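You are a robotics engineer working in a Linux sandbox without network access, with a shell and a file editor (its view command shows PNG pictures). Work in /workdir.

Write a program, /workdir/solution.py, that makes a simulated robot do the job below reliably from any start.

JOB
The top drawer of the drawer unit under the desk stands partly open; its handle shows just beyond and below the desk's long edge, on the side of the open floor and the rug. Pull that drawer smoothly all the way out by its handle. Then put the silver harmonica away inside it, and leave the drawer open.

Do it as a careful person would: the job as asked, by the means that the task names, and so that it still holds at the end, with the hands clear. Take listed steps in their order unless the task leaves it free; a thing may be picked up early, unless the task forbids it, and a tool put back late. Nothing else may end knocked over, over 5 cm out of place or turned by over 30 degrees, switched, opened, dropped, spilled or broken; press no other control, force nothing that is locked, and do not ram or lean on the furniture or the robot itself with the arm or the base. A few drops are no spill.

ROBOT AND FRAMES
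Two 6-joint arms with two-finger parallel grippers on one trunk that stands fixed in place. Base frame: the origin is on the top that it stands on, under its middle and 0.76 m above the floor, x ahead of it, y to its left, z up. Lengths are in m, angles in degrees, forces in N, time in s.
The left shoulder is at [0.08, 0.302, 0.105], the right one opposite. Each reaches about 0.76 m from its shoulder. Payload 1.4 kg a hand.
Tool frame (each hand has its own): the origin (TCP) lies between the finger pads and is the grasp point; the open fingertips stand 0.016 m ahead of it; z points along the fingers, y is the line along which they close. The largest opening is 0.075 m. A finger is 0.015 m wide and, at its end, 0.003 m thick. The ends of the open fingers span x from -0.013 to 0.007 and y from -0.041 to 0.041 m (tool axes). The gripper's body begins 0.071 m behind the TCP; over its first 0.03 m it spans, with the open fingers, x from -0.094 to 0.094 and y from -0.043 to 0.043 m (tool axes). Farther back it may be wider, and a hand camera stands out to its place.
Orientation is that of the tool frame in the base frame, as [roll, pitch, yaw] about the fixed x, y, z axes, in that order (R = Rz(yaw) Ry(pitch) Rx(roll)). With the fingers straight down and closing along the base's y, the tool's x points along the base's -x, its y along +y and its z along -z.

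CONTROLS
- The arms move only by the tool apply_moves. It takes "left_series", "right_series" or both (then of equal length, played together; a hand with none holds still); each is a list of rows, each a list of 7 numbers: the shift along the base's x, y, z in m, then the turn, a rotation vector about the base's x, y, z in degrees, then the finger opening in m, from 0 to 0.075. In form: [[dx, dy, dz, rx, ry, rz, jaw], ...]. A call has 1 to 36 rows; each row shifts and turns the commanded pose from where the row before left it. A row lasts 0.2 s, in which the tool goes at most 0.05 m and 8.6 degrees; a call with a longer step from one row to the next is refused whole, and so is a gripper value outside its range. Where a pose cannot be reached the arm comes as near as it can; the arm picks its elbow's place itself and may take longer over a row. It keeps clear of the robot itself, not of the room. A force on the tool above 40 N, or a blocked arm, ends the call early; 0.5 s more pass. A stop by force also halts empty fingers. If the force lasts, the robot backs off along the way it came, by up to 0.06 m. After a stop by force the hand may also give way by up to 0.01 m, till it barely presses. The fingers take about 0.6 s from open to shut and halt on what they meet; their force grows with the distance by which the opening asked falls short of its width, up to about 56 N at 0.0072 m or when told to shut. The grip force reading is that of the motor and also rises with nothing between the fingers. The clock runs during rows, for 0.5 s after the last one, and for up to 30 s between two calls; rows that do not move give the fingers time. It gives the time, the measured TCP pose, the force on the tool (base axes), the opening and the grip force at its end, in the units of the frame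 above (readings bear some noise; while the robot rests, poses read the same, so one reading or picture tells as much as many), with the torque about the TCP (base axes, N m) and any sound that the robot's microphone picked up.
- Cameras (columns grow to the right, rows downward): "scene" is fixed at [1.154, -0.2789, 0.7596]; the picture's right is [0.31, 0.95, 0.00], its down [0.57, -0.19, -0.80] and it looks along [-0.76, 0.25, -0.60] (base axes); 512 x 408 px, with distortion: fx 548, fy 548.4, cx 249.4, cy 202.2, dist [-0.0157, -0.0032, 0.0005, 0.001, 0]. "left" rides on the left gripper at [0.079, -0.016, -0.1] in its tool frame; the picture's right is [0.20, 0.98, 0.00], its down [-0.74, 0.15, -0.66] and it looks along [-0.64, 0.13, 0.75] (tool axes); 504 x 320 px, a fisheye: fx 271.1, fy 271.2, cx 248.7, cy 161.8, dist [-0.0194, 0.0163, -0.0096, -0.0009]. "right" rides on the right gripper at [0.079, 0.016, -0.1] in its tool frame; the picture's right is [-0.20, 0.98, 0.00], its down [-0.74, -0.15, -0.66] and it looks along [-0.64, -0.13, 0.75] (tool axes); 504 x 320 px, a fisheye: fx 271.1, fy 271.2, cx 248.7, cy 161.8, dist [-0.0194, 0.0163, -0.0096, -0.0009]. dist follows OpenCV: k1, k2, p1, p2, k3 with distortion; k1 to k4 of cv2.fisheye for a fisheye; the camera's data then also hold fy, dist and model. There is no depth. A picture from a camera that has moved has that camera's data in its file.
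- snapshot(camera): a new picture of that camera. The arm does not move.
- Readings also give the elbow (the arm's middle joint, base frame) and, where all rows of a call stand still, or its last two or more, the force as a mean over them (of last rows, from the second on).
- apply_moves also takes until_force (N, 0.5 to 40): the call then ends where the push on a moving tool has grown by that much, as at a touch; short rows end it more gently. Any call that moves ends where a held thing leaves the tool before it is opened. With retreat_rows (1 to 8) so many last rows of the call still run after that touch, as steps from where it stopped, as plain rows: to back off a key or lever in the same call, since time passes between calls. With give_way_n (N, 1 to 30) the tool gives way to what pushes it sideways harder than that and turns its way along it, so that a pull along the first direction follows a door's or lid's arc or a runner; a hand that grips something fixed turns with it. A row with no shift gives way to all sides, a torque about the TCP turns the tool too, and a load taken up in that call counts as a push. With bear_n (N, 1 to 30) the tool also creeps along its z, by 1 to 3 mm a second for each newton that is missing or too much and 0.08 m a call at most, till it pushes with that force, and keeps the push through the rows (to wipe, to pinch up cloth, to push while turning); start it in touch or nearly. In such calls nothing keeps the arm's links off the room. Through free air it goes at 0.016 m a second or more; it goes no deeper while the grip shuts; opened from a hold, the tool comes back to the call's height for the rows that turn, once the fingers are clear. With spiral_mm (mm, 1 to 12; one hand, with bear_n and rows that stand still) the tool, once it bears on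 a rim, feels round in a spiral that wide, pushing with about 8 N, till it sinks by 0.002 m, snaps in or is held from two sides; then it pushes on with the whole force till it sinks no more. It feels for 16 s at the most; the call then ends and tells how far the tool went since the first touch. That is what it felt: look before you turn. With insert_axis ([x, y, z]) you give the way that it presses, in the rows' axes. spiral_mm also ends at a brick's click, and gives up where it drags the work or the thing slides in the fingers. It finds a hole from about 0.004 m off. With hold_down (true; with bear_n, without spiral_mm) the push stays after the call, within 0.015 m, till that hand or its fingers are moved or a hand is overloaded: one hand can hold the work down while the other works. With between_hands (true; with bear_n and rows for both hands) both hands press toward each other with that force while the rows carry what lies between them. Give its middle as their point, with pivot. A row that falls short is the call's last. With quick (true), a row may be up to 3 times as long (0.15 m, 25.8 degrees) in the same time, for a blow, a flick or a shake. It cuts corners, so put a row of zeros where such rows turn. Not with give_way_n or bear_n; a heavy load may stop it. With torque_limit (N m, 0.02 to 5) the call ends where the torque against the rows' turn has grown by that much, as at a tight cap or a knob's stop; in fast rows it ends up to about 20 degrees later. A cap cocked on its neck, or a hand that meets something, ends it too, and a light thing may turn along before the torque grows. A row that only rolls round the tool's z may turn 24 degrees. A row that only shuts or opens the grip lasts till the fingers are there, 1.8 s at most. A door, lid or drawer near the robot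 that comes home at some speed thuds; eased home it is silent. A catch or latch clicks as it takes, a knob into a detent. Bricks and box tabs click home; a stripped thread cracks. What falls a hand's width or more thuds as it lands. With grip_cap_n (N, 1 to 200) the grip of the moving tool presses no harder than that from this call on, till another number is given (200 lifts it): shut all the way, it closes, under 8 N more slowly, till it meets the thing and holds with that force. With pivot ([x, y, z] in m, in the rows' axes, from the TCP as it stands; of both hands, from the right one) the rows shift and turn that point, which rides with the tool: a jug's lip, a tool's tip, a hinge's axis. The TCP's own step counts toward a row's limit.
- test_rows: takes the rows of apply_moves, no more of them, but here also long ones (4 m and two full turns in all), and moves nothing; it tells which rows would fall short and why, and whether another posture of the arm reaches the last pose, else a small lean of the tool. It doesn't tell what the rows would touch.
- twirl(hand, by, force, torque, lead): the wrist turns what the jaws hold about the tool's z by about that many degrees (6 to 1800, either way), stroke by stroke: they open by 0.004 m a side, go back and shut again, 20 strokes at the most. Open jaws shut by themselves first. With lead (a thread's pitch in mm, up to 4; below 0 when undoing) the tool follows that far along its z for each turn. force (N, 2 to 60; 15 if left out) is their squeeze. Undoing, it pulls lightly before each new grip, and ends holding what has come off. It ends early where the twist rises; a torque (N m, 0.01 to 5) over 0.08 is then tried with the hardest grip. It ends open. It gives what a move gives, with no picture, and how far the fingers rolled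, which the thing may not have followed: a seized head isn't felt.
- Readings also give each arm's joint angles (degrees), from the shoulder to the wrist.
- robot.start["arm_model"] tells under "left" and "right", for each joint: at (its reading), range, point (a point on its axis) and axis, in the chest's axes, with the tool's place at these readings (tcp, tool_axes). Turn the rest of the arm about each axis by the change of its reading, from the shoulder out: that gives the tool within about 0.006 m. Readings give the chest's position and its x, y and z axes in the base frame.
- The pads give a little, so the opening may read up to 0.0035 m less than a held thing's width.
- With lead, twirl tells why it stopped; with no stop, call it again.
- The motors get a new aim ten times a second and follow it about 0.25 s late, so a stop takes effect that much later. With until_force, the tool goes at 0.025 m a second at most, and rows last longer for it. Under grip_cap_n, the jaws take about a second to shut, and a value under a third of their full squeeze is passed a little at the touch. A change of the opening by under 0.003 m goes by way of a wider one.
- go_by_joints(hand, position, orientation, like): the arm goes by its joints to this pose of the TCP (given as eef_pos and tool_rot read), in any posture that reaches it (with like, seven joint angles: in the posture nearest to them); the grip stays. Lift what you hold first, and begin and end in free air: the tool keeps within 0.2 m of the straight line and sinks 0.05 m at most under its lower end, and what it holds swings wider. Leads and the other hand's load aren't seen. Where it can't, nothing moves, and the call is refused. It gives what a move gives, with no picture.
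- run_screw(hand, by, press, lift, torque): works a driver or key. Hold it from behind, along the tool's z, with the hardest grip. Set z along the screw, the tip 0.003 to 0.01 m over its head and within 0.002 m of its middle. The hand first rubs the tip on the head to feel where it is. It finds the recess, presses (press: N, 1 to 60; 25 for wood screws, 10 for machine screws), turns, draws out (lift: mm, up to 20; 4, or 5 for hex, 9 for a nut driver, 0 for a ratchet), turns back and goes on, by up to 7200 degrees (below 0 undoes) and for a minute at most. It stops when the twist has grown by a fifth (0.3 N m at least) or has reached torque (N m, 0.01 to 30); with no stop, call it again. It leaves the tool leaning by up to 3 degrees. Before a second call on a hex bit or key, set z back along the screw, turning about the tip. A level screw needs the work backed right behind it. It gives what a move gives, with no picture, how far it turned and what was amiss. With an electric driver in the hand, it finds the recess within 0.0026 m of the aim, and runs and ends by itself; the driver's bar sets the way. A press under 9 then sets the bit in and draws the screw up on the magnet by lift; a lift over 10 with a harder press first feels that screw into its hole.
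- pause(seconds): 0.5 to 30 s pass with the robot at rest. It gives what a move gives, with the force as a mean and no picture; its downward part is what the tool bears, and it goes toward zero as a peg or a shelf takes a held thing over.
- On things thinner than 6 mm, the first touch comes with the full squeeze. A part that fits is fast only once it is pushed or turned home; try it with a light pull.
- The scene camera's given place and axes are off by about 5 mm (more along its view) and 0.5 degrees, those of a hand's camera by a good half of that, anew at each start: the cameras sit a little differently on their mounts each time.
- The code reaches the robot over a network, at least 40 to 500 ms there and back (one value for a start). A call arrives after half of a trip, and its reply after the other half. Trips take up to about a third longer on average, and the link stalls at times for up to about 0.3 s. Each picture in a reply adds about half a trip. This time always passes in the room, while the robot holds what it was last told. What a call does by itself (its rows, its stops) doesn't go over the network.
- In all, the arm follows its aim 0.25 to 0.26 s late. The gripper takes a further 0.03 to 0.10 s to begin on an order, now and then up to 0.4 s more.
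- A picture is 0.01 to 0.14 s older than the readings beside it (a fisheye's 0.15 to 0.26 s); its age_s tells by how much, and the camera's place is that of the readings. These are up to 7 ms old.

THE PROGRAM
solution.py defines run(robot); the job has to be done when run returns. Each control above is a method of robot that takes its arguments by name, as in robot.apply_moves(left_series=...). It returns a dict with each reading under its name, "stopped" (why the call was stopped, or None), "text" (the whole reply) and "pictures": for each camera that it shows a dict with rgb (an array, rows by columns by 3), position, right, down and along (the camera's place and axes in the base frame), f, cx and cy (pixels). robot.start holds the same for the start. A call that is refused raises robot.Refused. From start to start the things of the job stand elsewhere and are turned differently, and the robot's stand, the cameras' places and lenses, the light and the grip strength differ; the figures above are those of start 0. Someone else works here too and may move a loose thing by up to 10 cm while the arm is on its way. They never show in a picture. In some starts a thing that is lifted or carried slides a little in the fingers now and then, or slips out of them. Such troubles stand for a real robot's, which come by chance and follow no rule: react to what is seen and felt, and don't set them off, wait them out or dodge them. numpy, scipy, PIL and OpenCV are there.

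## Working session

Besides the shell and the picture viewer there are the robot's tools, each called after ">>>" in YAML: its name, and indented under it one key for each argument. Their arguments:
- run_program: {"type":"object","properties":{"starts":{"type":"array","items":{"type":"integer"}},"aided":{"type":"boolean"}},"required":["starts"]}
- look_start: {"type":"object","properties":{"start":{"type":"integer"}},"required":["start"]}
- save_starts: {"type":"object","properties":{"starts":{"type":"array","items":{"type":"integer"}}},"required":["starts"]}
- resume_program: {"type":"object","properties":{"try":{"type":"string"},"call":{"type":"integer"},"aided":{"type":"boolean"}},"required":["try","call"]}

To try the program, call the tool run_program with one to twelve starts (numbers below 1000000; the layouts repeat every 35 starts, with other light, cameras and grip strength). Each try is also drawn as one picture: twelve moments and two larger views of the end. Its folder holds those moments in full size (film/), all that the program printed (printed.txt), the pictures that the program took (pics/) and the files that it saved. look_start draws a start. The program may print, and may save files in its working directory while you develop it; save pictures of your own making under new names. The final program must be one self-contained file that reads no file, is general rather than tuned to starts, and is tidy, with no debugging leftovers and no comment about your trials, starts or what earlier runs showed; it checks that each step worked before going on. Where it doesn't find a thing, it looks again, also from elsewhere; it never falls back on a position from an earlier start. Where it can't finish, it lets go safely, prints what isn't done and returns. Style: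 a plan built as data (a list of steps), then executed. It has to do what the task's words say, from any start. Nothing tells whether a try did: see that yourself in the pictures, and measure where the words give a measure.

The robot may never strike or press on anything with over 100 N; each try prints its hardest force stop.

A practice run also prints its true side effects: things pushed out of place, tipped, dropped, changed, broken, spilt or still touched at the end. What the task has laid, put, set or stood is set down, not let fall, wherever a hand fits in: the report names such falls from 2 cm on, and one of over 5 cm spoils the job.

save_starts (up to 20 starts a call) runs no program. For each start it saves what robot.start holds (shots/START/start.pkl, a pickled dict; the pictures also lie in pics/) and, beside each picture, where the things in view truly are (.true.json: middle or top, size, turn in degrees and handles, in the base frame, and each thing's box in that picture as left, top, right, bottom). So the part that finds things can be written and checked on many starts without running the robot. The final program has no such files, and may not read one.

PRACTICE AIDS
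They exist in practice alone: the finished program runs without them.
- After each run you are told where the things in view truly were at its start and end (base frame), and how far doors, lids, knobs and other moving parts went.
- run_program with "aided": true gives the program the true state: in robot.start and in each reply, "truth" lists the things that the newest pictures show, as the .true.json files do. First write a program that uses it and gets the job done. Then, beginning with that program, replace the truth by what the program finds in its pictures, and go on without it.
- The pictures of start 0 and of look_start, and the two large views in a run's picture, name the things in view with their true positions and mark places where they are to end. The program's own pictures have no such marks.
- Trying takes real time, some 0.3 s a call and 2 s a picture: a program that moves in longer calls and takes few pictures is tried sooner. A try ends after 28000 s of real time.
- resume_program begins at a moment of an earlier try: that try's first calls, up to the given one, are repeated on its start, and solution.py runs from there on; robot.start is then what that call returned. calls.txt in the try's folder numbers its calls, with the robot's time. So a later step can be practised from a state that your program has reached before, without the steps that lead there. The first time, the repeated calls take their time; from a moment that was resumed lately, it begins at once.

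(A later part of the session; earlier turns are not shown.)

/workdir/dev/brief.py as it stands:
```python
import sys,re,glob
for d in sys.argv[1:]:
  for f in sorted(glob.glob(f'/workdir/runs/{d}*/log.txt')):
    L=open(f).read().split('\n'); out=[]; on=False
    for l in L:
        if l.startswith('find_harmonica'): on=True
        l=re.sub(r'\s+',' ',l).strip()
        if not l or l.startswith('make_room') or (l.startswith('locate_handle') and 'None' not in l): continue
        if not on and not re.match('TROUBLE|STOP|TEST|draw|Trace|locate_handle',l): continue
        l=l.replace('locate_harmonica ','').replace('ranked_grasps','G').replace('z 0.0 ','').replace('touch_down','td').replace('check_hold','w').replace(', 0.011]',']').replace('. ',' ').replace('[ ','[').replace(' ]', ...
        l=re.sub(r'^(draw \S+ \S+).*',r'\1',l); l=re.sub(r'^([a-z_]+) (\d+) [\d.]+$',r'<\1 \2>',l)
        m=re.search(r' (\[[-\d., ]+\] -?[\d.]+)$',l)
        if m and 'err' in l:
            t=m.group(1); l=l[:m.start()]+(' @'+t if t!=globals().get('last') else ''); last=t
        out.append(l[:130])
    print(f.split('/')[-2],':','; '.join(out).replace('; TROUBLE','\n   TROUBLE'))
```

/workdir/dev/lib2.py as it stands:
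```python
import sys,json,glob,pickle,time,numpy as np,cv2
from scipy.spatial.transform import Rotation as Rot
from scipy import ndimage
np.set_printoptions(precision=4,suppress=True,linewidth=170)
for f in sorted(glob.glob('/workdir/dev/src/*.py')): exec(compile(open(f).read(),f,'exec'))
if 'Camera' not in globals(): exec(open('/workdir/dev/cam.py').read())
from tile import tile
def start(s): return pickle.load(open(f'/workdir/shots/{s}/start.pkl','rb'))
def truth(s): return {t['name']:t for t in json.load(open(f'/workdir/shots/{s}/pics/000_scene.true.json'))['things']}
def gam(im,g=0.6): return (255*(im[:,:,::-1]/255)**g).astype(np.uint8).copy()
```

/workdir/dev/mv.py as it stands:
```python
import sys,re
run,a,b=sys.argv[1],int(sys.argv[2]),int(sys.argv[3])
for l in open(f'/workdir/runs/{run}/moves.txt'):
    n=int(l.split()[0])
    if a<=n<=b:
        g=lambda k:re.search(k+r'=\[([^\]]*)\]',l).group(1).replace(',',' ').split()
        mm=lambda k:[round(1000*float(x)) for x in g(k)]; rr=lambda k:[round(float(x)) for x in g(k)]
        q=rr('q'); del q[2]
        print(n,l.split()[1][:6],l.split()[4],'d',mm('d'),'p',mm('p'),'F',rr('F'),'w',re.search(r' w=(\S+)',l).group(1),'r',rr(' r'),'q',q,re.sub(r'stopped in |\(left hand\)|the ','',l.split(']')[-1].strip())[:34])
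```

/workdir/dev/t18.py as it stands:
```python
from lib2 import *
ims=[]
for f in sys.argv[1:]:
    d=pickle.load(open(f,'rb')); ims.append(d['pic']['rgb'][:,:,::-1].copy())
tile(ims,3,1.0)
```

>>> run_program:
  starts: [24,18,19,21,1,22]
  aided: true

```text
start 24: the program ran to its end; ended at 134 s after 72 calls; force stops 0; side effects: none; picture: runs/022_start24/film.png
truly, at the start (base frame, m): top pedestal drawer middle [0.087, 0.12, -0.257], slid to 0.21 (shut 0.0, open 0.455); harmonica middle [0.098, 0.178, 0.011], turned -146.0 degrees; top pedestal drawer inside top [0.027, 0.12, -0.27], turned 90.0 degrees; forward arrow key middle [0.435, -0.714, 0.009], slid to -0.0 (shut 0.0, open 0.002); down arrow key middle [0.453, -0.713, 0.009], slid to -0.0 (shut 0.0, open 0.002); back arrow key middle [0.471, -0.711, 0.009], slid to -0.0 (shut 0.0, open 0.002); menu key middle [0.49, -0.71, 0.009], slid to -0.0 (shut 0.0, open 0.002); second alt key middle [0.51, -0.708, 0.009], slid to -0.0 (shut 0.0, open 0.002)
truly, at the end (base frame, m): top pedestal drawer middle [0.332, 0.12, -0.257], slid to 0.455 (shut 0.0, open 0.455); harmonica middle [0.357, 0.044, -0.259], turned -98.0 degrees; top pedestal drawer inside top [0.272, 0.12, -0.27], turned 90.0 degrees; echo pedal footswitch middle [-0.144, 0.335, 0.046], slid to -0.0 (shut 0.0, open 0.002); forward arrow key middle [0.435, -0.714, 0.009], slid to -0.0 (shut 0.0, open 0.002); down arrow key middle [0.453, -0.713, 0.009], slid to -0.0 (shut 0.0, open 0.002); back arrow key middle [0.471, -0.711, 0.009], slid to -0.0 (shut 0.0, open 0.002); menu key middle [0.49, -0.71, 0.009], slid to -0.0 (shut 0.0, open 0.002); second alt key middle [0.51, -0.708, 0.009], slid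 to -0.0 (shut 0.0, open 0.002); wireless headphones middle [-0.215, 0.57, 0.037], turned 100.0 degrees
truly, parts that move: top pedestal drawer slides from 0 (shut) to 455 (open) mm: 210 at the start, 210 to 455 on the way, 455 at the end; forward arrow key slides from 0 (shut) to 2 (open) mm: -0 at the start, -0 to -0 on the way, -0 at the end; down arrow key slides from 0 (shut) to 2 (open) mm: -0 at the start, -0 to -0 on the way, -0 at the end; back arrow key slides from 0 (shut) to 2 (open) mm: -0 at the start, -0 to -0 on the way, -0 at the end; menu key slides from 0 (shut) to 2 (open) mm: -0 at the start, -0 to -0 on the way, -0 at the end; second alt key slides from 0 (shut) to 2 (open) mm: -0 at the start, -0 to -0 on the way, -0 at the end; drive gain knob turns from 0 (shut) to 270 (open) degrees: 135 at the start, 135 to 135 on the way, 135 at the end; echo time knob turns from 0 (shut) to 270 (open) degrees: 135 at the start, 135 to 135 on the way, 135 at the end
Done: the drawer is all the way out and the harmonica lies in it.

start 18: the program ran to its end; ended at 244 s after 105 calls; force stops 0; side effects: none; picture: runs/022_start18/film.png
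truly, at the start (base frame, m): top pedestal drawer middle [0.087, 0.12, -0.257], slid to 0.21 (shut 0.0, open 0.455); harmonica middle [0.028, 0.178, 0.011], turned -136.0 degrees; top pedestal drawer inside top [0.027, 0.12, -0.27], turned 90.0 degrees; forward arrow key middle [0.435, -0.714, 0.009], slid to -0.0 (shut 0.0, open 0.002); down arrow key middle [0.453, -0.713, 0.009], slid to -0.0 (shut 0.0, open 0.002); back arrow key middle [0.471, -0.711, 0.009], slid to -0.0 (shut 0.0, open 0.002); menu key middle [0.49, -0.71, 0.009], slid to -0.0 (shut 0.0, open 0.002); second alt key middle [0.51, -0.708, 0.009], slid to -0.0 (shut 0.0, open 0.002)
truly, at the end (base frame, m): top pedestal drawer middle [0.332, 0.12, -0.257], slid to 0.4549 (shut 0.0, open 0.455); harmonica middle [0.282, 0.209, -0.259], turned -15.0 degrees; top pedestal drawer inside top [0.272, 0.12, -0.27], turned 90.0 degrees; forward arrow key middle [0.435, -0.714, 0.009], slid to -0.0 (shut 0.0, open 0.002); down arrow key middle [0.453, -0.713, 0.009], slid to -0.0 (shut 0.0, open 0.002); back arrow key middle [0.471, -0.711, 0.009], slid to -0.0 (shut 0.0, open 0.002); menu key middle [0.49, -0.71, 0.009], slid to -0.0 (shut 0.0, open 0.002); second alt key middle [0.51, -0.708, 0.009], slid to -0.0 (shut 0.0, open 0.002)
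truly, parts that move: top pedestal drawer slides from 0 (shut) to 455 (open) mm: 210 at the start, 210 to 455 on the way, 454.9 at the end; forward arrow key slides from 0 (shut) to 2 (open) mm: -0 at the start, -0 to -0 on the way, -0 at the end; down arrow key slides from 0 (shut) to 2 (open) mm: -0 at the start, -0 to -0 on the way, -0 at the end; back arrow key slides from 0 (shut) to 2 (open) mm: -0 at the start, -0 to -0 on the way, -0 at the end; menu key slides from 0 (shut) to 2 (open) mm: -0 at the start, -0 to -0 on the way, -0 at the end; second alt key slides from 0 (shut) to 2 (open) mm: -0 at the start, -0 to -0 on the way, -0 at the end; drive gain knob turns from 0 (shut) to 270 (open) degrees: 135 at the start, 135 to 135 on the way, 135 at the end; drive tone knob turns from 0 (shut) to 270 (open) degrees: 135 at the start, 135 to 135 on the way, 135 at the end
Could not reach over the harmonica: it is not where it was seen before.
Could not take the hand away and check the result: the harmonica is not seen in the drawer.
Done: the drawer is all the way out and the harmonica lies in it.

start 19: the program ran to its end; ended at 132 s after 64 calls; force stops 0; side effects: none; picture: runs/022_start19/film.png
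truly, at the start (base frame, m): top pedestal drawer middle [0.137, 0.12, -0.257], slid to 0.21 (shut 0.0, open 0.455); harmonica middle [-0.034, 0.137, 0.011], turned 16.0 degrees; top pedestal drawer inside top [0.077, 0.12, -0.27], turned 90.0 degrees; sticky notes middle [0.242, 0.02, -0.265], turned 96.0 degrees; pen middle [-0.11, -0.05, 0.005], turned -84.0 degrees; coiled cable middle [0.109, 0.067, -0.263], turned 92.0 degrees; pencil middle [-0.15, -0.03, 0.004], turned -96.0 degrees; sponge middle [-0.14, -0.19, 0.016]; memory stick middle [0.228, 0.207, -0.266], turned 145.0 degrees
truly, at the end (base frame, m): top pedestal drawer middle [0.382, 0.12, -0.257], slid to 0.455 (shut 0.0, open 0.455); harmonica middle [0.378, 0.203, -0.259], turned -124.0 degrees; top pedestal drawer inside top [0.322, 0.12, -0.27], turned 90.0 degrees; echo pedal footswitch middle [-0.094, 0.335, 0.046], slid to -0.0 (shut 0.0, open 0.002); wireless headphones middle [-0.165, 0.57, 0.037], turned 100.0 degrees; echo pedal middle [-0.13, 0.335, 0.018], turned 90.0 degrees; echo mix knob middle [-0.166, 0.352, 0.043], turned to 135.0 degrees (shut 0.0, open 270.0)
truly, parts that move: top pedestal drawer slides from 0 (shut) to 455 (open) mm: 210 at the start, 210 to 455 on the way, 455 at the end; echo mix knob turns from 0 (shut) to 270 (open) degrees: 135 at the start, 135 to 135 on the way, 135 at the end; drive tone knob turns from 0 (shut) to 270 (open) degrees: 135 at the start, 135 to 135 on the way, 135 at the end; drive gain knob turns from 0 (shut) to 270 (open) degrees: 135 at the start, 135 to 135 on the way, 135 at the end; capo jaw turns from 0 (shut) to 25 (open) degrees: -0 at the start, -0 to -0 on the way, -0 at the end; drive pedal footswitch slides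 from 0 (shut) to 2 (open) mm: -0 at the start, -0 to -0 on the way, -0 at the end; echo pedal footswitch slides from 0 (shut) to 2 (open) mm: -0 at the start, -0 to -0 on the way, -0 at the end; echo time knob turns from 0 (shut) to 270 (open) degrees: 135 at the start, 135 to 135 on the way, 135 at the end
Done: the drawer is all the way out and the harmonica lies in it.

start 21: the program ran to its end; ended at 175 s after 89 calls; force stops 0; side effects: none; picture: runs/022_start21/film.png
truly, at the start (base frame, m): top pedestal drawer middle [0.137, 0.17, -0.257], slid to 0.21 (shut 0.0, open 0.455); harmonica middle [-0.032, 0.169, 0.011], turned 171.0 degrees; top pedestal drawer inside top [0.077, 0.17, -0.27], turned 90.0 degrees; sticky notes middle [0.242, 0.07, -0.265], turned 96.0 degrees; pen middle [-0.11, 0.0, 0.005], turned -84.0 degrees; coiled cable middle [0.109, 0.117, -0.263], turned 92.0 degrees; memory stick middle [0.228, 0.257, -0.266], turned 145.0 degrees; pencil middle [-0.15, 0.02, 0.004], turned -96.0 degrees; drive pedal footswitch middle [-0.094, 0.265, 0.046], slid to -0.0 (shut 0.0, open 0.002); sponge middle [-0.14, -0.14, 0.016]
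truly, at the end (base frame, m): top pedestal drawer middle [0.382, 0.17, -0.257], slid to 0.455 (shut 0.0, open 0.455); harmonica middle [0.364, 0.264, -0.259], turned -45.0 degrees; top pedestal drawer inside top [0.322, 0.17, -0.27], turned 90.0 degrees; echo pedal middle [-0.13, 0.385, 0.018], turned 90.0 degrees; wireless headphones middle [-0.165, 0.62, 0.037], turned 100.0 degrees; forward arrow key middle [0.485, -0.664, 0.009], slid to -0.0 (shut 0.0, open 0.002); drive pedal footswitch middle [-0.094, 0.265, 0.046], slid to -0.0 (shut 0.0, open 0.002); second alt key middle [0.56, -0.659, 0.009], slid to -0.0 (shut 0.0, open 0.002); computer mouse middle [0.353, -0.693, 0.023], turned -172.0 degrees; space key middle [0.619, -0.654, 0.009], slid to -0.0 (shut 0.0, open 0.002)
truly, parts that move: top pedestal drawer slides from 0 (shut) to 455 (open) mm: 210 at the start, 210 to 455 on the way, 455 at the end; drive pedal footswitch slides from 0 (shut) to 2 (open) mm: -0 at the start, -0 to -0 on the way, -0 at the end; forward arrow key slides from 0 (shut) to 2 (open) mm: -0 at the start, -0 to -0 on the way, -0 at the end; down arrow key slides from 0 (shut) to 2 (open) mm: -0 at the start, -0 to -0 on the way, -0 at the end; back arrow key slides from 0 (shut) to 2 (open) mm: -0 at the start, -0 to -0 on the way, -0 at the end; menu key slides from 0 (shut) to 2 (open) mm: -0 at the start, -0 to -0 on the way, -0 at the end; second alt key slides from 0 (shut) to 2 (open) mm: -0 at the start, -0 to -0 on the way, -0 at the end; second shift key slides from 0 (shut) to 2 (open) mm: -0 at the start, -0 to -0 on the way, -0 at the end
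Could not carry the harmonica into the drawer: the left arm was stopped (stopped in row 20 (left hand): the held thing left the tool; the commanded pose is now the measured one).
Done: the drawer is all the way out and the harmonica lies in it.

start 1: the program ran to its end; ended at 692 s after 251 calls; force stops 0; side effects: harmonica on the floor; harmonica was dropped, not set down; picture: runs/022_start1/film.png
truly, at the start (base frame, m): top pedestal drawer middle [0.137, 0.22, -0.257], slid to 0.21 (shut 0.0, open 0.455); harmonica middle [0.106, 0.051, 0.011], turned -178.0 degrees; top pedestal drawer inside top [0.077, 0.22, -0.27], turned 90.0 degrees; forward arrow key middle [0.485, -0.614, 0.009], slid to -0.0 (shut 0.0, open 0.002); down arrow key middle [0.503, -0.613, 0.009], slid to -0.0 (shut 0.0, open 0.002); back arrow key middle [0.521, -0.611, 0.009], slid to -0.0 (shut 0.0, open 0.002); menu key middle [0.54, -0.61, 0.009], slid to -0.0 (shut 0.0, open 0.002); computer mouse middle [0.353, -0.643, 0.023], turned -172.0 degrees; second shift key middle [0.493, -0.632, 0.01], slid to -0.0 (shut 0.0, open 0.002); second alt key middle [0.56, -0.608, 0.009], slid to -0.0 (shut 0.0, open 0.002); up arrow key middle [0.518, -0.63, 0.01], slid to -0.0 (shut 0.0, open 0.002); slash key middle [0.537, -0.628, 0.01], slid to -0.0 (shut 0.0, open 0.002); mouse button middle [0.365, -0.666, 0.034], slid to -0.0 (shut 0.0, open 0.001); full stop key middle [0.555, -0.627, 0.01], slid to -0.0 (shut 0.0, open 0.002); enter key middle [0.499, -0.65, 0.012], slid to -0.0 (shut 0.0, open 0.002); comma key middle [0.573, -0.626, 0.01], slid to -0.0 (shut 0.0, open 0.002)
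truly, at the end (base frame, m): top pedestal drawer middle [0.382, 0.22, -0.257], slid to 0.455 (shut 0.0, open 0.455); harmonica middle [0.446, -0.179, -0.746], turned -130.0 degrees; top pedestal drawer inside top [0.322, 0.22, -0.27], turned 90.0 degrees; forward arrow key middle [0.485, -0.614, 0.009], slid to -0.0 (shut 0.0, open 0.002); down arrow key middle [0.503, -0.613, 0.009], slid to -0.0 (shut 0.0, open 0.002); back arrow key middle [0.521, -0.611, 0.009], slid to -0.0 (shut 0.0, open 0.002); menu key middle [0.54, -0.61, 0.009], slid to -0.0 (shut 0.0, open 0.002); computer mouse middle [0.353, -0.643, 0.023], turned -172.0 degrees; second shift key middle [0.493, -0.632, 0.01], slid to -0.0 (shut 0.0, open 0.002); second alt key middle [0.56, -0.608, 0.009], slid to -0.0 (shut 0.0, open 0.002); up arrow key middle [0.518, -0.63, 0.01], slid to -0.0 (shut 0.0, open 0.002); slash key middle [0.537, -0.628, 0.01], slid to -0.0 (shut 0.0, open 0.002); mouse button middle [0.365, -0.666, 0.034], slid to -0.0 (shut 0.0, open 0.001); full stop key middle [0.555, -0.627, 0.01], slid to -0.0 (shut 0.0, open 0.002); enter key middle [0.499, -0.65, 0.012], slid to -0.0 (shut 0.0, open 0.002); comma key middle [0.573, -0.626, 0.01], slid to -0.0 (shut 0.0, open 0.002)
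truly, parts that move: top pedestal drawer slides from 0 (shut) to 455 (open) mm: 210 at the start, 210 to 455 on the way, 455 at the end; forward arrow key slides from 0 (shut) to 2 (open) mm: -0 at the start, -0 to -0 on the way, -0 at the end; down arrow key slides from 0 (shut) to 2 (open) mm: -0 at the start, -0 to -0 on the way, -0 at the end; back arrow key slides from 0 (shut) to 2 (open) mm: -0 at the start, -0 to -0 on the way, -0 at the end; menu key slides from 0 (shut) to 2 (open) mm: -0 at the start, -0 to -0 on the way, -0 at the end; second shift key slides from 0 (shut) to 2 (open) mm: -0 at the start, -0 to -0 on the way, -0 at the end; second alt key slides from 0 (shut) to 2 (open) mm: -0 at the start, -0 to -0 on the way, -0 at the end; up arrow key slides from 0 (shut) to 2 (open) mm: -0 at the start, -0 to -0 on the way, -0 at the end
Could not carry the harmonica into the drawer: the left arm was stopped (stopped in row 16 (left hand): the held thing left the tool; the commanded pose is now the measured one).
Could not find the harmonica: no camera shows it.
Could not find the harmonica: no camera shows it.
Could not find the harmonica: no camera shows it.
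Could not find the harmonica: no camera shows it.
Could not find the harmonica: no camera shows it.
Could not find the harmonica: no camera shows it.
Could not find the harmonica: no camera shows it.
Could not find the harmonica: no camera shows it.
Could not find the harmonica: no camera shows it.
Could not find the harmonica: no camera shows it.
Could not find the harmonica: no camera shows it.
Not done: the harmonica is not put away.

start 22: the program ran to its end; ended at 144 s after 70 calls; force stops 0; side effects: none; picture: runs/022_start22/film.png
truly, at the start (base frame, m): top pedestal drawer middle [0.137, 0.17, -0.257], slid to 0.21 (shut 0.0, open 0.455); harmonica middle [0.098, 0.044, 0.011], turned 71.0 degrees; top pedestal drawer inside top [0.077, 0.17, -0.27], turned 90.0 degrees; forward arrow key middle [0.485, -0.664, 0.009], slid to -0.0 (shut 0.0, open 0.002); down arrow key middle [0.503, -0.663, 0.009], slid to -0.0 (shut 0.0, open 0.002); back arrow key middle [0.521, -0.661, 0.009], slid to -0.0 (shut 0.0, open 0.002); menu key middle [0.54, -0.66, 0.009], slid to -0.0 (shut 0.0, open 0.002); computer mouse middle [0.353, -0.693, 0.023], turned -172.0 degrees; second alt key middle [0.56, -0.658, 0.009], slid to -0.0 (shut 0.0, open 0.002); second shift key middle [0.493, -0.682, 0.01], slid to -0.0 (shut 0.0, open 0.002); up arrow key middle [0.518, -0.68, 0.01], slid to -0.0 (shut 0.0, open 0.002); slash key middle [0.537, -0.678, 0.01], slid to -0.0 (shut 0.0, open 0.002); full stop key middle [0.555, -0.677, 0.01], slid to -0.0 (shut 0.0, open 0.002); enter key middle [0.499, -0.7, 0.012], slid to -0.0 (shut 0.0, open 0.002); mouse button middle [0.365, -0.716, 0.034], slid to -0.0 (shut 0.0, open 0.001); comma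 key middle [0.573, -0.676, 0.01], slid to -0.0 (shut 0.0, open 0.002)
truly, at the end (base frame, m): top pedestal drawer middle [0.382, 0.17, -0.257], slid to 0.455 (shut 0.0, open 0.455); harmonica middle [0.352, 0.264, -0.259], turned 133.0 degrees; top pedestal drawer inside top [0.322, 0.17, -0.27], turned 90.0 degrees; forward arrow key middle [0.485, -0.664, 0.009], slid to -0.0 (shut 0.0, open 0.002); down arrow key middle [0.503, -0.663, 0.009], slid to -0.0 (shut 0.0, open 0.002); back arrow key middle [0.521, -0.661, 0.009], slid to -0.0 (shut 0.0, open 0.002); menu key middle [0.54, -0.66, 0.009], slid to -0.0 (shut 0.0, open 0.002); wireless headphones middle [-0.165, 0.62, 0.037], turned 100.0 degrees; second alt key middle [0.56, -0.658, 0.009], slid to -0.0 (shut 0.0, open 0.002); computer mouse middle [0.353, -0.693, 0.023], turned -172.0 degrees; second shift key middle [0.493, -0.682, 0.01], slid to -0.0 (shut 0.0, open 0.002); up arrow key middle [0.518, -0.68, 0.01], slid to -0.0 (shut 0.0, open 0.002); slash key middle [0.537, -0.678, 0.01], slid to -0.0 (shut 0.0, open 0.002); full stop key middle [0.555, -0.677, 0.01], slid to -0.0 (shut 0.0, open 0.002); enter key middle [0.499, -0.7, 0.012], slid to -0.0 (shut 0.0, open 0.002); mouse button middle [0.365, -0.716, 0.034], slid to -0.0 (shut 0.0, open 0.001)
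truly, parts that move: top pedestal drawer slides from 0 (shut) to 455 (open) mm: 210 at the start, 209.7 to 455 on the way, 455 at the end; forward arrow key slides from 0 (shut) to 2 (open) mm: -0 at the start, -0 to -0 on the way, -0 at the end; down arrow key slides from 0 (shut) to 2 (open) mm: -0 at the start, -0 to -0 on the way, -0 at the end; back arrow key slides from 0 (shut) to 2 (open) mm: -0 at the start, -0 to -0 on the way, -0 at the end; menu key slides from 0 (shut) to 2 (open) mm: -0 at the start, -0 to -0 on the way, -0 at the end; second alt key slides from 0 (shut) to 2 (open) mm: -0 at the start, -0 to -0 on the way, -0 at the end; second shift key slides from 0 (shut) to 2 (open) mm: -0 at the start, -0 to -0 on the way, -0 at the end; up arrow key slides from 0 (shut) to 2 (open) mm: -0 at the start, -0 to -0 on the way, -0 at the end
Could not reach over the harmonica: it is not where it was seen before.
Done: the drawer is all the way out and the harmonica lies in it.
```

```bash
cd /workdir; python3 dev/brief.py 022
```

```text
022_start1 : draw 184 False; draw 71 True; draw -3 True; <find_harmonica 37>; scene 40 err [7 0] -1 sc 2.53 @[0.106, 0.051] -178.0; <hover 40>; G [0 0 11 0 0.01 5.5 0.015] gap [24]; fish 45 err [-2 -8] 3 sc 3.01; G [0 0 22 0 0 -9 0.015] gap [32]; fish 49 err [-3 -6] 1 sc 2.9; <pick 50>; fish 52 err [-2 -5] 1 sc 2.93; td [-2 1 -4]; w 0.0276; <carry 57>; best_spot [-315 90 -26] 345.0; STOP 59 stopped in row 16 (left hand): the held thing left the tool; the commanded pose is now the measured one
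   TROUBLE the left arm was stopped (stopped in row 16 (left hand): the held thing left the tool; the commanded; <find_harmonica 62>; scene 65 err [-543 245] 38 sc 1.52 @[0.446, -0.179, -0.746] -130.0; scene 65 err [-543 245] 38 sc 1.52; scene 65 z -0.27 err [-74 357] 68 sc 1.13; fish 68 err [-601 349] 38 sc 1.79; fish 71 err [-425 456] 53 sc 1.9; fish 74 err [-434 461] 38 sc 2.2; fish 77 err [-406 126] 31 sc 1.67
   TROUBLE no camera shows it; <find_harmonica 79>; scene 82 err [-543 245] 38 sc 1.5; scene 82 err [-543 245] 38 sc 1.5; scene 82 z -0.27 err [-74 357] 68 sc 1.13; fish 85 err [-602 350] 36 sc 1.79; fish 88 err [-420 420] 44 sc 1.89; fish 91 err [-433 480] 37 sc 2.14; fish 94 err [-405 128] 32 sc 1.81
   TROUBLE no camera shows it; <find_harmonica 96>; scene 99 err [-548 246] 38 sc 1.53; scene 99 err [-548 246] 38 sc 1.53; scene 99 z -0.27 err [-74 357] 68 sc 1.12; fish 102 err [-418 456] -70 sc 1.82; fish 105 err [-419 420] 44 sc 1.88; fish 108 err [-433 475] 38 sc 2.18; fish 111 err [-406 125] 31 sc 1.72
   TROUBLE no camera shows it; <find_harmonica 113>; scene 116 err [-543 245] 38 sc 1.52; scene 116 err [-543 245] 38 sc 1.52; scene 116 z -0.27 err [-74 357] 68 sc 1.12; fish 119 err [-463 470] -64 sc 1.9; fish 122 err [-419 421] 44 sc 1.83; fish 125 err [-434 464] 38 sc 2.13; fish 128 err [-406 122] 31 sc 1.65
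   TROUBLE no camera shows it; <find_harmonica 130>; scene 133 err [-543 243] 38 sc 1.59; scene 133 err [-543 243] 38 sc 1.59; scene 133 z -0.27 err [-74 357] 68 sc 1.12; fish 136 err [-419 456] -70 sc 1.79; fish 139 err [-419 420] 44 sc 1.84; fish 142 err [-433 459] 37 sc 2.15; fish 145 err [-406 125] 31 sc 1.85
   TROUBLE no camera shows it; <find_harmonica 147>; scene 150 err [-548 246] 38 sc 1.53; scene 150 err [-548 246] 38 sc 1.53; scene 150 z -0.27 err [-74 357] 68 sc 1.13; fish 153 err [-601 350] 38 sc 1.81; fish 156 err [-425 456] 53 sc 1.87; fish 159 err [-434 463] 38 sc 2.24; fish 162 err [-406 126] 31 sc 1.69
   TROUBLE no camera shows it; <find_harmonica 164>; scene 167 err [-543 245] 38 sc 1.53; scene 167 err [-543 245] 38 sc 1.53; scene 167 z -0.27 err [-74 357] 68 sc 1.12; fish 170 err [-462 470] -66 sc 1.72; fish 173 err [-420 421] 44 sc 1.85; fish 176 err [-433 475] 37 sc 2.12; fish 179 err [-405 126] 30 sc 1.72
   TROUBLE no camera shows it; <find_harmonica 181>; scene 184 err [-543 243] 38 sc 1.58; scene 184 err [-543 243] 38 sc 1.58; scene 184 z -0.27 err [-74 357] 68 sc 1.12; fish 187 err [-466 472] -66 sc 1.76; fish 190 err [-420 421] 44 sc 1.84; fish 193 err [-433 461] 38 sc 2.17; fish 196 err [-405 125] 31 sc 1.67
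   TROUBLE no camera shows it; <find_harmonica 198>; scene 201 err [-543 245] 38 sc 1.51; scene 201 err [-543 245] 38 sc 1.51; scene 201 z -0.27 err [-74 357] 68 sc 1.12; fish 204 err [-461 470] -68 sc 1.82; fish 207 err [-420 420] 44 sc 1.85; fish 210 err [-433 459] 37 sc 2.16; fish 213 err [-406 127] 31 sc 1.75
   TROUBLE no camera shows it; <find_harmonica 215>; scene 218 err [-543 243] 38 sc 1.59; scene 218 err [-543 243] 38 sc 1.59; scene 218 z -0.27 err [-74 357] 68 sc 1.13; fish 221 err [-462 470] -66 sc 1.8; fish 224 err [-419 422] 42 sc 1.83; fish 227 err [-433 462] 38 sc 2.13; fish 230 err [-404 134] 32 sc 1.72
   TROUBLE no camera shows it; <find_harmonica 232>; scene 235 err [-543 245] 38 sc 1.54; scene 235 err [-543 245] 38 sc 1.54; scene 235 z -0.27 err [-74 357] 68 sc 1.12; fish 238 err [-601 350] 38 sc 1.78; fish 241 err [-424 455] 51 sc 1.87; fish 244 err [-433 481] 37 sc 2.12; fish 247 err [-405 126] 31 sc 1.75
   TROUBLE no camera shows it; END 691.6
022_start18 : draw 226 False; draw 31 True; draw -2 True; <find_harmonica 36>; scene 39 err [5 1] -2 sc 2.46 @[0.028, 0.178] -136.0; <hover 39>; G [180 -8 22 0 -0.01 11 0.015] gap [19]; fish 45 err [24 31] -5 sc 1.56 @[-0.028, 0.189] -132.0
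   TROUBLE it is not where it was seen before; <find_harmonica 47>; scene 50 err [4 -1] -2 sc 2.39; scene 50 err [3 0] 0 sc 2.32; scene 50 z -0.27 err [523 -184] 50 sc 1.24; <hover 50>; G [180 0 22 0 -0.01 -9 0.015] gap [22]; fish 56 err [-2 4] -1 sc 2.97; <pick 57>; fish 59 err [-5 4] 1 sc 2.98; td [0 1 -1]; w 0.0274; <carry 64>; best_spot [-300 105 -26] 150.0; w 0.0274; <set_down 68>; td [-14 7 3]; w 0.0274; <check 71>; scene 74 z -0.27 err [6 -5] 2 sc 2.17 @[0.262, 0.234, -0.259] -31.0
   TROUBLE the harmonica is not seen in the drawer; <find_harmonica 76>; scene 79 err [-420 81] 28 sc 1.34; scene 79 err [-420 81] 28 sc 1.34; scene 79 z -0.27 err [6 -5] 2 sc 2.18; <hover 79>; G [180 0 22 0 -0.01 11 0.015] gap [20]; fish 84 z -0.27 err [-9 -4] 2 sc 2.5; G [180 0 22 0 -0.01 11 0.015] gap [20]; fish 88 z -0.27 err [-11 -2] 2 sc 2.36; <pick 89>; fish 91 z -0.27 err [-11 -2] 3 sc 2.39; td [-3 1 -3]; w 0.0276; <carry 96>; best_spot [-300 90 -26] 165.0; w 0.0276; <set_down 99>; td [-2 0 -1]; w 0.0276; <check 102>; scene 105 z -0.27 err [2 2] -2 sc 2.81 @[0.282, 0.209, -0.259] -15.0; END 243.0
022_start19 : draw 172 False; draw 82 True; draw -2 True; <find_harmonica 37>; scene 40 err [3 2] -3 sc 2.43 @[-0.034, 0.137] 16.0; <hover 40>; G [180 0 -22 0 0.01 9 0.015] gap [22]; fish 46 err [-5 4] 3 sc 3.02; <pick 47>; fish 49 err [-5 2] 6 sc 3.11; td [2 0 3]; w 0.0279; <carry 54>; best_spot [-255 75 -26] 240.0; w 0.0276; <set_down 58>; td [7 4 1]; w 0.0276; <check 61>; scene 64 z -0.27 err [5 2] -5 sc 2.88 @[0.378, 0.203, -0.259] -124.0; END 131.6
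022_start21 : draw 181 False; draw 78 True; draw -1 True; <find_harmonica 38>; scene 41 err [4 -4] 2 sc 2.45 @[-0.032, 0.169] 171.0; <hover 41>; G [0 0 -11 0 0 -5.5 0.015] gap [23]; fish 47 err [-17 5] 2 sc 3.09; G [0 0 -11 0 0 -5.5 0.015] gap [22]; fish 51 err [-8 3] 0 sc 3.17; <pick 52>; fish 54 err [-15 5] 2 sc 3.19; td [0 -2 3]; w 0.0275; <carry 59>; best_spot [-195 0 -26] 285.0; STOP 61 stopped in row 20 (left hand): the held thing left the tool; the commanded pose is now the measured one
   TROUBLE the left arm was stopped (stopped in row 20 (left hand): the held thing left the tool; the commanded; <find_harmonica 64>; scene 67 err [1 -4] -7 sc 2.58 @[0.136, 0.102] -144.0; scene 67 err [-1 -5] -7 sc 2.76; scene 67 z -0.27 err [236 22] 83 sc 1.16; <hover 67>; G [180 0 0 0 0 0 0.015] gap [28]; fish 72 err [-4 1] -1 sc 3.07; <pick 73>; fish 75 err [-4 0] 1 sc 3.12; td [-1 1 -1]; w 0.0274; <carry 80>; best_spot [-255 90 -26] 135.0; w 0.0274; <set_down 83>; td [-2 1 1]; w 0.0274; <check 86>; scene 89 z -0.27 err [1 -3] 3 sc 2.81 @[0.364, 0.264, -0.259] -45.0; END 174.8
022_start22 : draw 179 False; draw 84 True; draw -3 True; <find_harmonica 36>; scene 39 err [-1 -1] -1 sc 2.33 @[0.098, 0.044] 71.0; <hover 39>; G [180 0 -33 0 0.02 3.5 0.015] gap [26]; fish 44 err [-22 -37] 2 sc 1.46 @[0.168, 0.035] 70.0
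   TROUBLE it is not where it was seen before; <find_harmonica 46>; scene 49 err [0 0] 1 sc 2.25; scene 49 err [0 -5] 0 sc 2.54; scene 49 z -0.27 err [373 25] 27 sc 1.22; <hover 49>; G [180 0 0 0 0 0 0.015] gap [35]; fish 53 err [-3 3] 3 sc 3.0; <pick 54>; fish 56 err [-4 1] 3 sc 3.09; td [0 1 1]; w 0.0279; <carry 61>; best_spot [-270 90 -26] 135.0; w 0.0279; <set_down 64>; td [0 0 -1]; w 0.0276; <check 67>; scene 70 z -0.27 err [-5 2] 3 sc 2.65 @[0.352, 0.264, -0.259] 133.0; END 143.5
022_start24 : draw 225 False; draw 33 True; draw -1 True; <find_harmonica 37>; scene 40 err [10 -1] -2 sc 2.55 @[0.098, 0.178] -146.0; <hover 40>; G [0 0 22 7 0.03 11 0.015] gap [24]; fish 45 err [-4 -2] -1 sc 2.51; G [0 -8 33 7 0.04 16.5 0.015] gap [22]; fish 50 err [-7 -8] 0 sc 2.62; TEST left hand would fall short: ro (row 2: the arm would meet the robot's body; short by 0.012 m and 0.0 degrees; another posture; G [0 -8 33 7 0.04 16.5 0.015] gap [16]; fish 55 err [-4 -5] 1 sc 2.41; <pick 56>; fish 58 err [-1 -3] -2 sc 2.49; td [1 2 5]; w 0.0276; <carry 63>; best_spot [-210 -60 -26] 75.0; w 0.0276; <set_down 66>; td [1 -5 4]; w 0.0276; <check 69>; scene 72 z -0.27 err [-9 -3] 3 sc 2.54 @[0.357, 0.044, -0.259] -98.0; END 133.4
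```

```bash
cd /workdir; python3 dev/mv.py 022_start1 55 59 | tr -d ,; for r in 021_start7:57 022_start21:61; do python3 dev/mv.py ${r%:*} $((${r#*:}-2)) ${r#*:} | tr -d ,; done; grep -h "held thing" runs/01[048]*/moves.txt | sed -E 's/^([0-9]+) (\S+) left t=(\S+) (n=[0-9]+) .* p=(\[[^]]*\]).*row ([0-9]+).*/\2 \3 \4 \5 row \6/'; cd dev; python3 t18.py ../runs/022_start1/s060_left.pkl ../runs/022_start1/s065_scene.pkl
```

```text
55 pick n=3 d [0 0 2] p [104 46 19] F [0 0 -1] w 0.0578 r [-180 -22 -177] q [59 14 121 55 70 60] 
56 pick n=3 d [0 0 0] p [106 47 20] F [0 0 0] w 0.0276 r [-180 -22 -177] q [59 14 121 55 70 60] 
57 pick n=7 d [-8 0 48] p [98 46 66] F [0 1 -3] w 0.0276 r [-180 -22 -178] q [61 9 115 66 71 62] 
59 carry n=27 d [218 271 0] p [242 156 58] F [0 1 0] w 0.0001 r [179 -17 173] q [30 17 106 74 84 22] row 16 : held thing left tool;
55 pick n=6 d [0 0 40] p [63 125 64] F [1 -1 -1] w 0.0283 r [-173 0 112] q [80 -12 130 61 83 12] 
57 carry n=28 d [279 193 0] p [218 149 69] F [2 -2 0] w 0.0001 r [-176 2 123] q [43 -2 119 62 86 -14] row 14 : held thing left tool;
59 pick n=7 d [4 -1 40] p [-39 172 64] F [-1 0 -2] w 0.0275 r [180 11 -7] q [131 -25 137 62 81 -56] 
61 carry n=20 d [223 -86 3] p [183 86 68] F [0 0 0] w 0.0002 r [-174 7 46] q [64 2 115 67 82 -70] row 20 : held thing left tool;
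carry 114.6 n=32 [-0.0692, 0.1164, 0.1783] row 15
pick 92.3 n=7 [0.0363, 0.1323, 0.0625] row 7
pick 129.1 n=7 [0.0373, 0.1303, 0.0636] row 7
carry 103.3 n=18 [0.2982, 0.3109, -0.1436] row 15
pick 106.5 n=6 [-0.1206, 0.1719, 0.0657] row 6
```

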